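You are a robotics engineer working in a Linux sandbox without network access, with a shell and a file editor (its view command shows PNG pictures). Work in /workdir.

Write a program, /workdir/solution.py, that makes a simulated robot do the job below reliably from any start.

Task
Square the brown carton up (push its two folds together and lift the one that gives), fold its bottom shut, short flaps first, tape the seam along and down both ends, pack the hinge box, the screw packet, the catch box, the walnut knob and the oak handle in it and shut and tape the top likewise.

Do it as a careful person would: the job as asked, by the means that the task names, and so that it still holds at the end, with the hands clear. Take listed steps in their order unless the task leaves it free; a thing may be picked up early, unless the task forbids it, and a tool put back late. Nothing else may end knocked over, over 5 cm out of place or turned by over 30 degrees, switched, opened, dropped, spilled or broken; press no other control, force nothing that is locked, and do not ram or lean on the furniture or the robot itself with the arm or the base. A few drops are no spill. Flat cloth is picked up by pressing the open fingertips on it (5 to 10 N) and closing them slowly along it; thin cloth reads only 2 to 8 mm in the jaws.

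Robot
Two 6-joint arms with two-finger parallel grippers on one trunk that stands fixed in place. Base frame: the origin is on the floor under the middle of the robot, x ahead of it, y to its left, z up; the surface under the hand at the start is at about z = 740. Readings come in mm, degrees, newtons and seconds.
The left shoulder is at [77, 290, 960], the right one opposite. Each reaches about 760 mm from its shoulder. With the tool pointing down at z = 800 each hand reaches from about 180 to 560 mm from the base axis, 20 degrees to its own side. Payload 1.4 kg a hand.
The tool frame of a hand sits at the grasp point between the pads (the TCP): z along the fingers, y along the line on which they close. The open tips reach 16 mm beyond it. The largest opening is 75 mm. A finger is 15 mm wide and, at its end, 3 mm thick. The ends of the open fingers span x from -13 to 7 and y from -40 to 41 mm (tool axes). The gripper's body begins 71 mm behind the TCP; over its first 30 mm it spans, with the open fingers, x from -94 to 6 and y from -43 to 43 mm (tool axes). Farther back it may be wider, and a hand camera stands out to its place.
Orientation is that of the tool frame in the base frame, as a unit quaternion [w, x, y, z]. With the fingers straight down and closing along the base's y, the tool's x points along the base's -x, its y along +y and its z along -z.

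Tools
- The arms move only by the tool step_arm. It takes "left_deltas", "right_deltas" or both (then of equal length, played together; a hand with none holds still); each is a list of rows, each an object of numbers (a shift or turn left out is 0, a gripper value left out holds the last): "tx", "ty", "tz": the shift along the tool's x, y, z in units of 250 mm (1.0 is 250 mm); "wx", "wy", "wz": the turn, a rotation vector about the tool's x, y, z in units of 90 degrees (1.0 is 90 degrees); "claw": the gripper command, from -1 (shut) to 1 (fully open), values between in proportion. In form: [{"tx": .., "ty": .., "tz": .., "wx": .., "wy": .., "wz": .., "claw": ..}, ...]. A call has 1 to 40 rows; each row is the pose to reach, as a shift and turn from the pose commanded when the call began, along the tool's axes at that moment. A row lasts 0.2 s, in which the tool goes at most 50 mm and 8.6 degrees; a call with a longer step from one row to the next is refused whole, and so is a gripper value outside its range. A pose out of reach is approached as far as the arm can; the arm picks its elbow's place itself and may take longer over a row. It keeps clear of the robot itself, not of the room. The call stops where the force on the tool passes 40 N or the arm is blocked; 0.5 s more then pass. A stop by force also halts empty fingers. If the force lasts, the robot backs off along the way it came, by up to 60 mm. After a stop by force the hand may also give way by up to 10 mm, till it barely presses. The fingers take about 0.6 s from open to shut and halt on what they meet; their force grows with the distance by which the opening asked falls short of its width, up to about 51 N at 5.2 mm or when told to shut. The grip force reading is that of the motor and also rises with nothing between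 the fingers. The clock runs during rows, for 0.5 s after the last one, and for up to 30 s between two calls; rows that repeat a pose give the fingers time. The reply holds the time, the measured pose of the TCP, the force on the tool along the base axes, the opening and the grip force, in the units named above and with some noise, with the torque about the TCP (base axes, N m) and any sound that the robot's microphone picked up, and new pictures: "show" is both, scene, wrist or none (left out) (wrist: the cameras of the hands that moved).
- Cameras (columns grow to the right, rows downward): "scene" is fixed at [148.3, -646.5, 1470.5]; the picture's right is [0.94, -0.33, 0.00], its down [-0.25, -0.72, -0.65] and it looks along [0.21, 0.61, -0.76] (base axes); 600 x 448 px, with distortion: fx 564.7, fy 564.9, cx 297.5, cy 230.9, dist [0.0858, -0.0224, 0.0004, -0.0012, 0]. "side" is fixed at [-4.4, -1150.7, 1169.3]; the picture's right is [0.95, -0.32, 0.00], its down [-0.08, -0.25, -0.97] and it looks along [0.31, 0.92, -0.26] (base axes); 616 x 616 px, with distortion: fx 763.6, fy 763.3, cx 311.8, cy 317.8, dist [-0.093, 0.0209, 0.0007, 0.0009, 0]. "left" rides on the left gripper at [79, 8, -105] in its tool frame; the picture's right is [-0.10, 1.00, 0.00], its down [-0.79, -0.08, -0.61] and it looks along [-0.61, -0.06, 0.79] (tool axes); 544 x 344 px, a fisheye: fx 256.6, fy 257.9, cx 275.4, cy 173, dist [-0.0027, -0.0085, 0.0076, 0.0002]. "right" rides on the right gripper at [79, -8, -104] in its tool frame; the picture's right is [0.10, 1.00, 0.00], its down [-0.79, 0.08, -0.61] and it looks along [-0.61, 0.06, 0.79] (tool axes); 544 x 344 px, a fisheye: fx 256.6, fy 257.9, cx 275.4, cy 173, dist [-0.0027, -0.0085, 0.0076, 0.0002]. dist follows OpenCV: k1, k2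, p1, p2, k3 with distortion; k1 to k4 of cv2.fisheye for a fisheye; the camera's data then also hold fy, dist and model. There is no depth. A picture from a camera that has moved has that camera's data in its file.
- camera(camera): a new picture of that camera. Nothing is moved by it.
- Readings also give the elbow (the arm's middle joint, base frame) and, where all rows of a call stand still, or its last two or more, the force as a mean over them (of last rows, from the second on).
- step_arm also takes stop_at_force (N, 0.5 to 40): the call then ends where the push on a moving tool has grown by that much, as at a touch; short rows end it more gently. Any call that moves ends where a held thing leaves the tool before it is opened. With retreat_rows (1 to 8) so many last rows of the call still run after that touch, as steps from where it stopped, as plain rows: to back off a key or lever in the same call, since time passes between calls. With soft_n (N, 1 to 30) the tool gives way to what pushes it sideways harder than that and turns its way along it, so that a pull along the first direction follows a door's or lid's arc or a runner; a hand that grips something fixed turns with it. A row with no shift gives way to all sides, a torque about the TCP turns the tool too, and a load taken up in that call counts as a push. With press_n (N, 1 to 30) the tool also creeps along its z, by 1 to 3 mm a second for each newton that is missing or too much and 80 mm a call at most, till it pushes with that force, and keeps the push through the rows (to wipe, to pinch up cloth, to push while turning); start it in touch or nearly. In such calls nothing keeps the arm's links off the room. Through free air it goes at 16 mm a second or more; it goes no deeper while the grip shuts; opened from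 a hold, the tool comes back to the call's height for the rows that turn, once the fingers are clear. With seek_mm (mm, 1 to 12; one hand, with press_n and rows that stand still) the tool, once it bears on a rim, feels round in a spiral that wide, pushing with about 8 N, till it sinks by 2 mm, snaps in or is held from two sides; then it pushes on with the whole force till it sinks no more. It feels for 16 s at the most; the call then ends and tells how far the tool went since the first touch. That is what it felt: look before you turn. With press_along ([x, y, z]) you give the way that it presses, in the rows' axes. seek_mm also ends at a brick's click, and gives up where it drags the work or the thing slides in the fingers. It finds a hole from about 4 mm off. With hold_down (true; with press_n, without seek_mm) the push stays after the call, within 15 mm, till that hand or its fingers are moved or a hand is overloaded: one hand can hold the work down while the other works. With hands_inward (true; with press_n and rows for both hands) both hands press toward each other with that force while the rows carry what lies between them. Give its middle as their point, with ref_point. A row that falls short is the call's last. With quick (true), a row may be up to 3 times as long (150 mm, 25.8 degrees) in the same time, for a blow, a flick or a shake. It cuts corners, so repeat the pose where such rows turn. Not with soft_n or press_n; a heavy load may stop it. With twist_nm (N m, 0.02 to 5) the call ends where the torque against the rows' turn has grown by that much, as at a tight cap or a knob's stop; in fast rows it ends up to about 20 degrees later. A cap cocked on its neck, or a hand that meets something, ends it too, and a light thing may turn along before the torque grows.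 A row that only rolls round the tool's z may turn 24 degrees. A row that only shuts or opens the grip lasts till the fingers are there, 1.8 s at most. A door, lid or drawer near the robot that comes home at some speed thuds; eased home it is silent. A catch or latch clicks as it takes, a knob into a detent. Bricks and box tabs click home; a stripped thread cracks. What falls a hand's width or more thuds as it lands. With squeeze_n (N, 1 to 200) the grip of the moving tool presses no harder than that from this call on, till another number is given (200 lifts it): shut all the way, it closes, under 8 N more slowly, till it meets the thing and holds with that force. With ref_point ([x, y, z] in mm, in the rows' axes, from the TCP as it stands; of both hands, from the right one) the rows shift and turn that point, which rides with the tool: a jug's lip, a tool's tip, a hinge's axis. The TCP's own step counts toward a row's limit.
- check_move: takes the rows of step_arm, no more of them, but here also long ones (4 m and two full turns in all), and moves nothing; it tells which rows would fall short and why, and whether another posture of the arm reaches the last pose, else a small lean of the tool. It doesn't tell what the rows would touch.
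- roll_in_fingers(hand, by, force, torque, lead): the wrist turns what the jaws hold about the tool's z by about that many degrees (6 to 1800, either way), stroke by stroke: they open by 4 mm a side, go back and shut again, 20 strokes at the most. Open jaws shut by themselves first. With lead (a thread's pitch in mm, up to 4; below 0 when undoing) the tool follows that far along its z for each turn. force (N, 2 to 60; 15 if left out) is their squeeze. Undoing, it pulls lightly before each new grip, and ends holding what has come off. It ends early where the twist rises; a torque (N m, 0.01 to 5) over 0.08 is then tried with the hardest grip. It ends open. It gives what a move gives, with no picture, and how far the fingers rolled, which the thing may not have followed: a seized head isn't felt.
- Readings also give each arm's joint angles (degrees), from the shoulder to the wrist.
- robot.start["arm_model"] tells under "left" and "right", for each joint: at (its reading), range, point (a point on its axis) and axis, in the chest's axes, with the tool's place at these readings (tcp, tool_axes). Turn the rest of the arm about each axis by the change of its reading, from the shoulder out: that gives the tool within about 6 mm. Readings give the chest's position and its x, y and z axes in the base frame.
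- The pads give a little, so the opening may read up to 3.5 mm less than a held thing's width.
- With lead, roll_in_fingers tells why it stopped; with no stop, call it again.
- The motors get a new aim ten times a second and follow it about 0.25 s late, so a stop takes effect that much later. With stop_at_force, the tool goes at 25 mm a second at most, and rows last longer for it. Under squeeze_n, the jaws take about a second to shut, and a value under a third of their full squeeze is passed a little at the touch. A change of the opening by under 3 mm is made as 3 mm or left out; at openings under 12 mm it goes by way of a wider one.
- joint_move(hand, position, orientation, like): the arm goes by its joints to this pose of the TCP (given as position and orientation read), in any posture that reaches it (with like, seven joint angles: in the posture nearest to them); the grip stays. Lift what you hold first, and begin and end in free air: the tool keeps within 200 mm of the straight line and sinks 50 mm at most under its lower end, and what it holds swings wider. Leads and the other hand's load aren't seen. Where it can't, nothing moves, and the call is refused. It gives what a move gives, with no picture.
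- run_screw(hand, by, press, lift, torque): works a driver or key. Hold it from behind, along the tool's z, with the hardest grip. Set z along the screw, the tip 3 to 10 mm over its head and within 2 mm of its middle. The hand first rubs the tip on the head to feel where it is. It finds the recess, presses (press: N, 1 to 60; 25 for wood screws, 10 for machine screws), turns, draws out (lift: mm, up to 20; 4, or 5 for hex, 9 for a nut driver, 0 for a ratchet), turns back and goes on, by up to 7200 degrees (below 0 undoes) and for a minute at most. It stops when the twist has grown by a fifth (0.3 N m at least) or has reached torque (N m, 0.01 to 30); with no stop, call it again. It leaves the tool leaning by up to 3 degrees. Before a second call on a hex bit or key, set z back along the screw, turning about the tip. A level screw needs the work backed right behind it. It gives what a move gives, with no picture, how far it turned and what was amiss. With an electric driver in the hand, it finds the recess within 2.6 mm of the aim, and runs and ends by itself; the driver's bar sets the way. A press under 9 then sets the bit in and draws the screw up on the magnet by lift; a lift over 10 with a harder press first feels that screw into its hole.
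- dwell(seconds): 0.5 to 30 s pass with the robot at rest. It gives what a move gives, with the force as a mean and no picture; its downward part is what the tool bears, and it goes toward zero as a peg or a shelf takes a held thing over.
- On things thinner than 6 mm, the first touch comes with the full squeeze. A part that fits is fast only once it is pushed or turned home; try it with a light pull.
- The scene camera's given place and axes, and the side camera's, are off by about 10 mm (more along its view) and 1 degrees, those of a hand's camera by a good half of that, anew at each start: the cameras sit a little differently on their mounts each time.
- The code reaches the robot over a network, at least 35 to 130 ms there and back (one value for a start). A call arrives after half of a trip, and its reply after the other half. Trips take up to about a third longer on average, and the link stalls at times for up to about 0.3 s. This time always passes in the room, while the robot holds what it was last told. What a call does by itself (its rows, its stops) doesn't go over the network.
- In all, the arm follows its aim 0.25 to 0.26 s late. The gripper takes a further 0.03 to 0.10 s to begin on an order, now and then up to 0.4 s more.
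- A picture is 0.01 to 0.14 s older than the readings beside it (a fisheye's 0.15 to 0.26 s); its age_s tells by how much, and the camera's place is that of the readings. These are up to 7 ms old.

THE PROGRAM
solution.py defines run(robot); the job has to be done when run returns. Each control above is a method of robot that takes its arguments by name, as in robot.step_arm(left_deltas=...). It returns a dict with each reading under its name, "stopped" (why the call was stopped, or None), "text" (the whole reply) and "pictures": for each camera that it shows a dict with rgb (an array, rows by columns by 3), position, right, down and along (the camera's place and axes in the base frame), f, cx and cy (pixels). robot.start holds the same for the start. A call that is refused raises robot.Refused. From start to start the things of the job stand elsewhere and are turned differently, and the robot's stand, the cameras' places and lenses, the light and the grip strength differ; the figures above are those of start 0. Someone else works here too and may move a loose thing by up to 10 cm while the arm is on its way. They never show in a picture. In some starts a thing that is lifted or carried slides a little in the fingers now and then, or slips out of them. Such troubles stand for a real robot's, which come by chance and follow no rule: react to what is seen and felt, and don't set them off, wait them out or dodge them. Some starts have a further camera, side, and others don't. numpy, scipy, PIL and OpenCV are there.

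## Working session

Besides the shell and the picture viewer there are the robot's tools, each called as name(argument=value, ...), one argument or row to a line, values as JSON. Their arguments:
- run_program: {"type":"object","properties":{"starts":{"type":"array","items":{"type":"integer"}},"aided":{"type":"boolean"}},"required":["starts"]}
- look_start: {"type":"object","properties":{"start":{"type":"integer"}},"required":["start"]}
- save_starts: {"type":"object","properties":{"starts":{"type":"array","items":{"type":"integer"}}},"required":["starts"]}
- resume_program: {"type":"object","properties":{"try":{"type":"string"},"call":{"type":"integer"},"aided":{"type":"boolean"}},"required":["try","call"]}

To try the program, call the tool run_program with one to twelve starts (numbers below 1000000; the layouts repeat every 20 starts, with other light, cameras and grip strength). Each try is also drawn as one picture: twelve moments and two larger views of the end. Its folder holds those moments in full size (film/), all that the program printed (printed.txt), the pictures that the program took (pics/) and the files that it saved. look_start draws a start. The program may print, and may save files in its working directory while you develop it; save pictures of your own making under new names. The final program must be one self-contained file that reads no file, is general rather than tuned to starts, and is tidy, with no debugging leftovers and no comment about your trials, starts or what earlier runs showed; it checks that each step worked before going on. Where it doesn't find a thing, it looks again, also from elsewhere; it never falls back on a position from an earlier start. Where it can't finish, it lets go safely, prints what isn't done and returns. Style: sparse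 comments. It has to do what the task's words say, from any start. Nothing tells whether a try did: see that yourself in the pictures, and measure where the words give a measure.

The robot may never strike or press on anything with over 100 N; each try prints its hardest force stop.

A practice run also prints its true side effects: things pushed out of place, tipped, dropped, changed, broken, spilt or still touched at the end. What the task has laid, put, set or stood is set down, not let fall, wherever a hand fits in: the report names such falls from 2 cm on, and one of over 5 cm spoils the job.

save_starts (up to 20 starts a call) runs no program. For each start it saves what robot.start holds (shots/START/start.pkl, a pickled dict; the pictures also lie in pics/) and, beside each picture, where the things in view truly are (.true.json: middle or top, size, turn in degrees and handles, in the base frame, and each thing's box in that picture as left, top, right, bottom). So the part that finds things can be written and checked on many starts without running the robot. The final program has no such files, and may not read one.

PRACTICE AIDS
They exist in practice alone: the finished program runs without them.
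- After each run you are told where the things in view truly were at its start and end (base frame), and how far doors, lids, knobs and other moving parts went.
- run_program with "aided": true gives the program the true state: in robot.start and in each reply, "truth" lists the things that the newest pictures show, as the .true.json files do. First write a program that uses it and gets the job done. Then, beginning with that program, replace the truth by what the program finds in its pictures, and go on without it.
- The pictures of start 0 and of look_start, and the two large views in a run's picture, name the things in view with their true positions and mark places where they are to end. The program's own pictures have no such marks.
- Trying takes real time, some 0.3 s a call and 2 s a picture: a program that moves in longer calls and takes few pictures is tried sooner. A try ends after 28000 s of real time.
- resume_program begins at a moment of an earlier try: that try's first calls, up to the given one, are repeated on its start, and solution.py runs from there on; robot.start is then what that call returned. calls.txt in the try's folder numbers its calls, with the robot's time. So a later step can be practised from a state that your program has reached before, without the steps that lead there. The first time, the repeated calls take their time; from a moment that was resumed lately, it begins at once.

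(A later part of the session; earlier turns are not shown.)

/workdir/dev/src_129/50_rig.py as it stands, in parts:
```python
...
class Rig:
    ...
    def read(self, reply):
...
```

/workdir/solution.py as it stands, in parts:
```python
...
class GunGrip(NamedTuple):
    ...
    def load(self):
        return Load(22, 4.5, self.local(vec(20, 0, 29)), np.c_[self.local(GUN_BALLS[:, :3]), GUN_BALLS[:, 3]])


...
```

View /workdir/v/m.png

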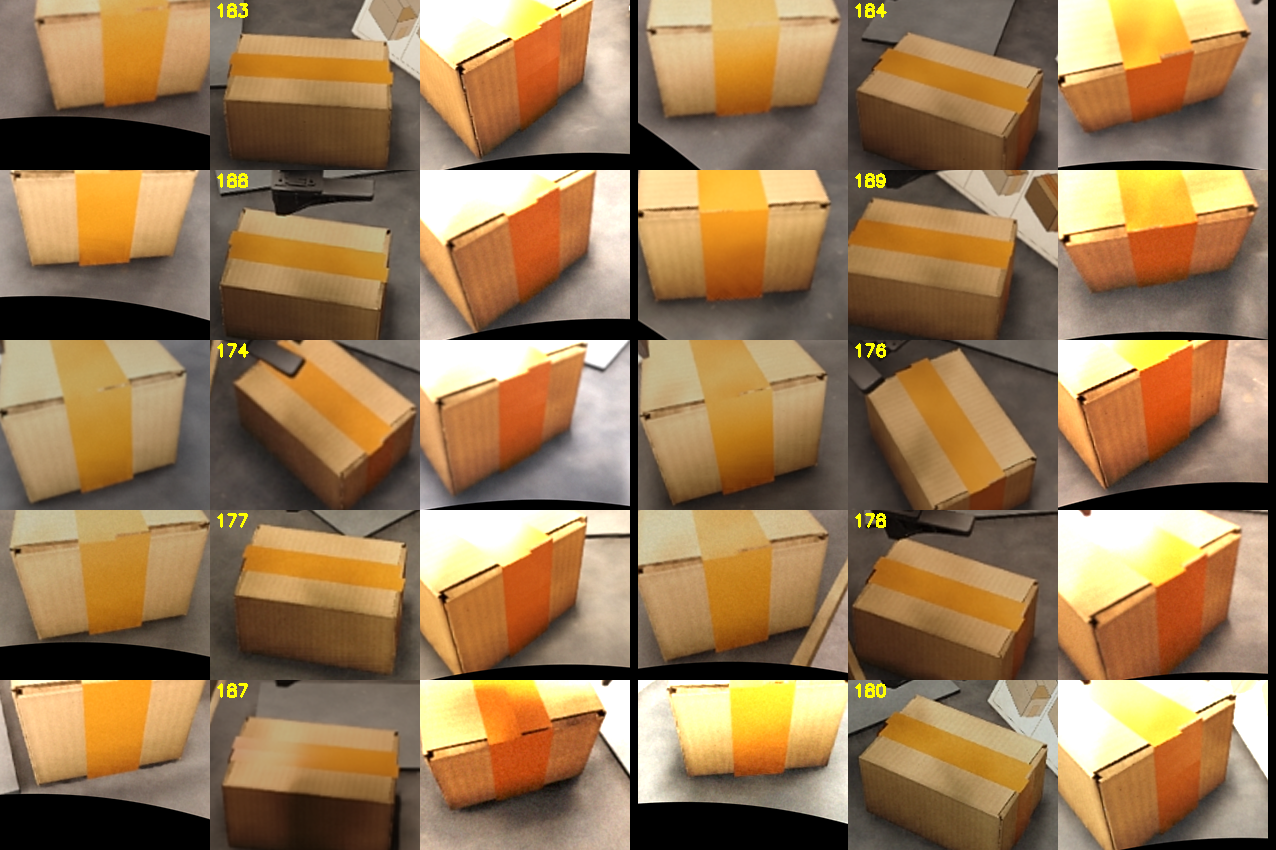

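View /workdir/runs/130_start174/film.png

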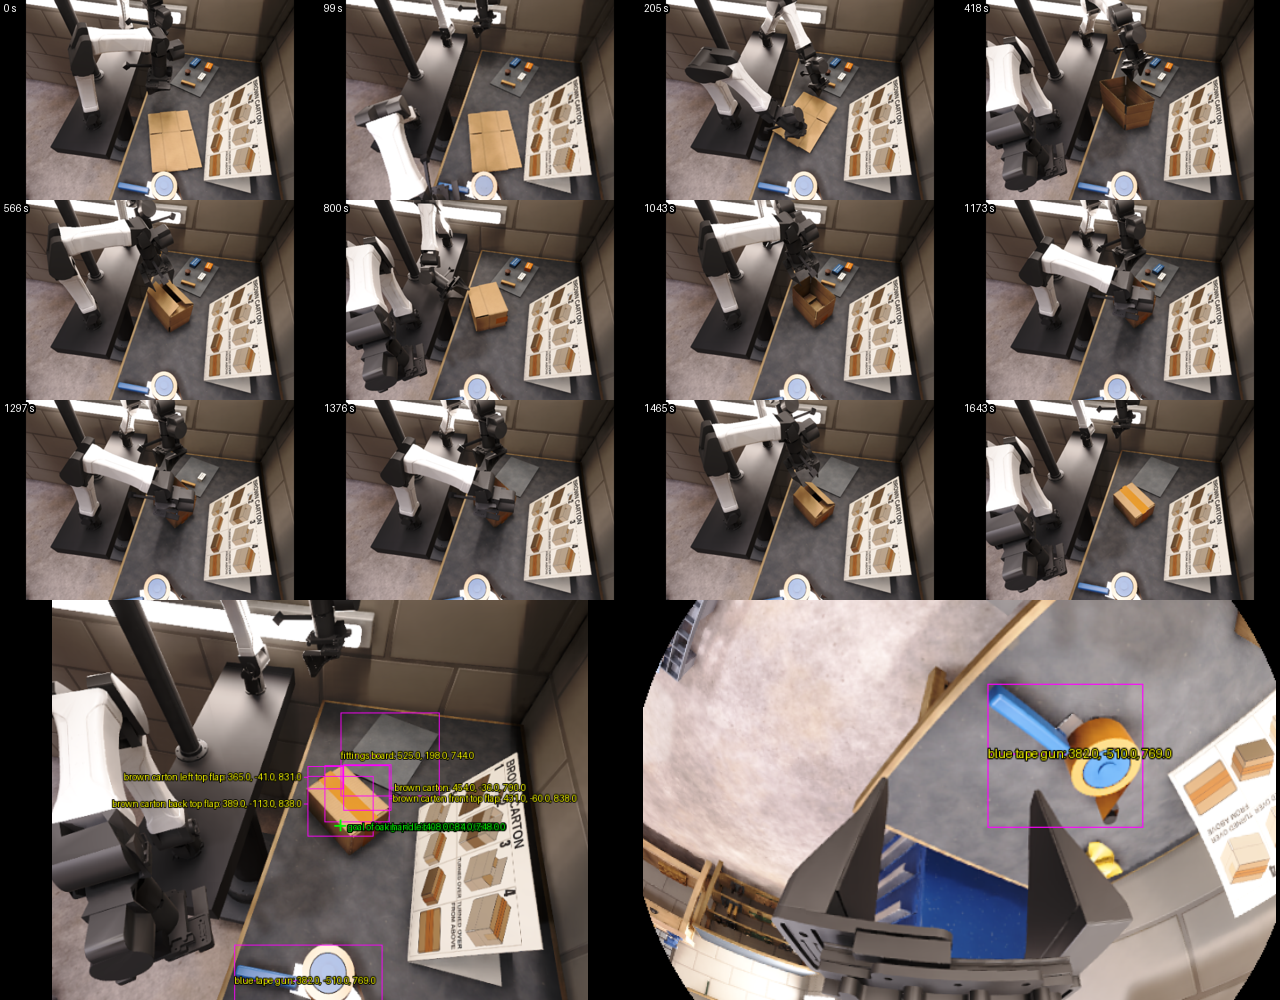

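```bash
cd /workdir && cat > /tmp/g.py <<'E'
import sys,glob,json,cv2,numpy as np
tiles=[]
for run in sorted(glob.glob('/workdir/runs/129_*')+glob.glob('/workdir/runs/130_*')):
    F=sorted(glob.glob(run+'/pics/*.png'),key=lambda f:int(f.split('/')[-1].split('_')[0])); N=[int(f.split('/')[-1].split('_')[0]) for f in F]; C=[f.split('_')[-1][:-4] for f in F]
    J=lambda f: json.load(open(f[:-3]+'json'))
    I=[i for i in range(60,len(F)-3) if C[i-2:i+3]==['right','left','scene','left','right'] and N[i+2]-N[i+1]>1]
    f=F[I[0]]; L=J(f); P=np.array([L['right'],L['down'],L['along']])@(np.array([388,-128,870])-L['position'])
    s=P[2]/L['f']*0.62; M=np.array([[s,0,100-s*(L['cx']+L['f']*P[0]/P[2])],[0,s,80-s*(L['cy']+L['f']*P[1]/P[2])]])
    t=cv2.warpAffine(cv2.imread(f),M,(200,160)); cv2.putText(t,f'{run[-3:]} ({len(I)})',(3,15),0,.5,(0,255,255),2); tiles.append(t)
cv2.imwrite('/workdir/v/m.png',np.vstack([np.hstack(tiles[i:i+5]) for i in range(0,20,5)]))
E
python3 /tmp/g.py; cmp solution.py dev/final_129.py && cmp solution.py runs/130_start178/solution.py && echo "file unchanged"; cat runs/129_*/printed.txt runs/130_*/printed.txt | grep -o "slipped out\|not under the hand\|not between the fingers\|reach\|passed its limit" | sort | uniq -c; grep -l "not under the hand\|not between" runs/129_*/printed.txt runs/130_*/printed.txt | wc -l; grep -l "reach" runs/129_*/printed.txt runs/130_*/printed.txt | wc -l
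```

```text
file unchanged
      2 not between the fingers
     11 not under the hand
      1 passed its limit
      6 reach
      3 slipped out
9
3
```

View /workdir/v/m.png

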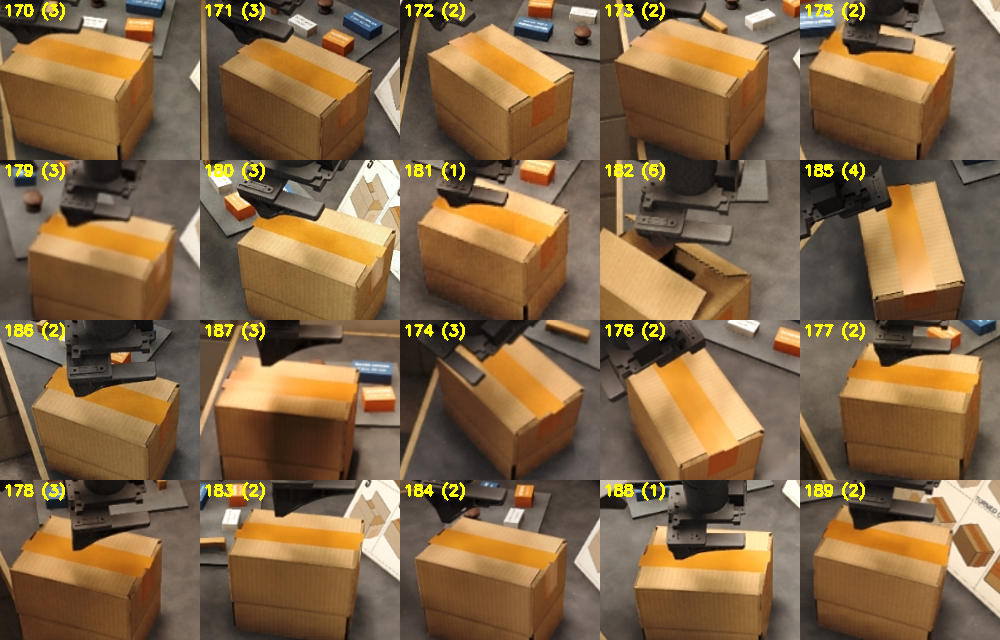

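```bash
cd /workdir && cat > /tmp/h.py <<'E'
import glob,cv2,numpy as np
run='/workdir/runs/129_start182'
F=[f for f in sorted(glob.glob(run+'/pics/*.png'),key=lambda f:int(f.split('/')[-1].split('_')[0])) if not f.split('/')[-1].startswith('000')]
T=[float(l.split()[1]) for l in open(run+'/calls.txt').read().split('\n') if l.endswith('camera')]
S=[(t,f) for t,f in list(zip(T[::-1],F[::-1]))[::-1] if f.endswith('scene.png') and 410<t<1075]
print([round(t) for t,f in S]); tiles=[]
for t,f in S[:15]:
    im=cv2.resize(cv2.imread(f)[150:448,140:480],(220,193),interpolation=cv2.INTER_AREA); cv2.putText(im,f'{t:.0f}s',(3,15),0,.5,(0,255,255),2); tiles.append(im)
while len(tiles)%5: tiles.append(tiles[0]*0)
cv2.imwrite('/workdir/v/m.png',np.vstack([np.hstack(tiles[i:i+5]) for i in range(0,len(tiles),5)]))
E
python3 /tmp/h.py
```

```text
[455, 493, 713, 818, 851, 881, 909, 1011, 1035, 1068]
```

View /workdir/v/m.png

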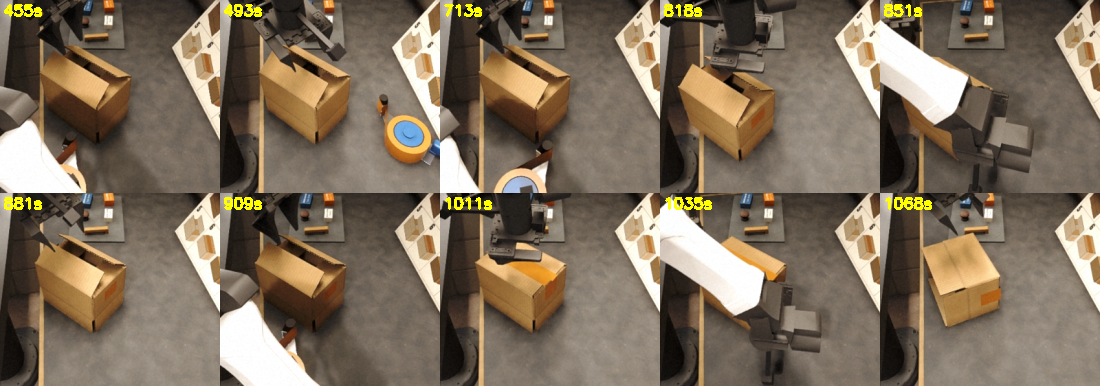

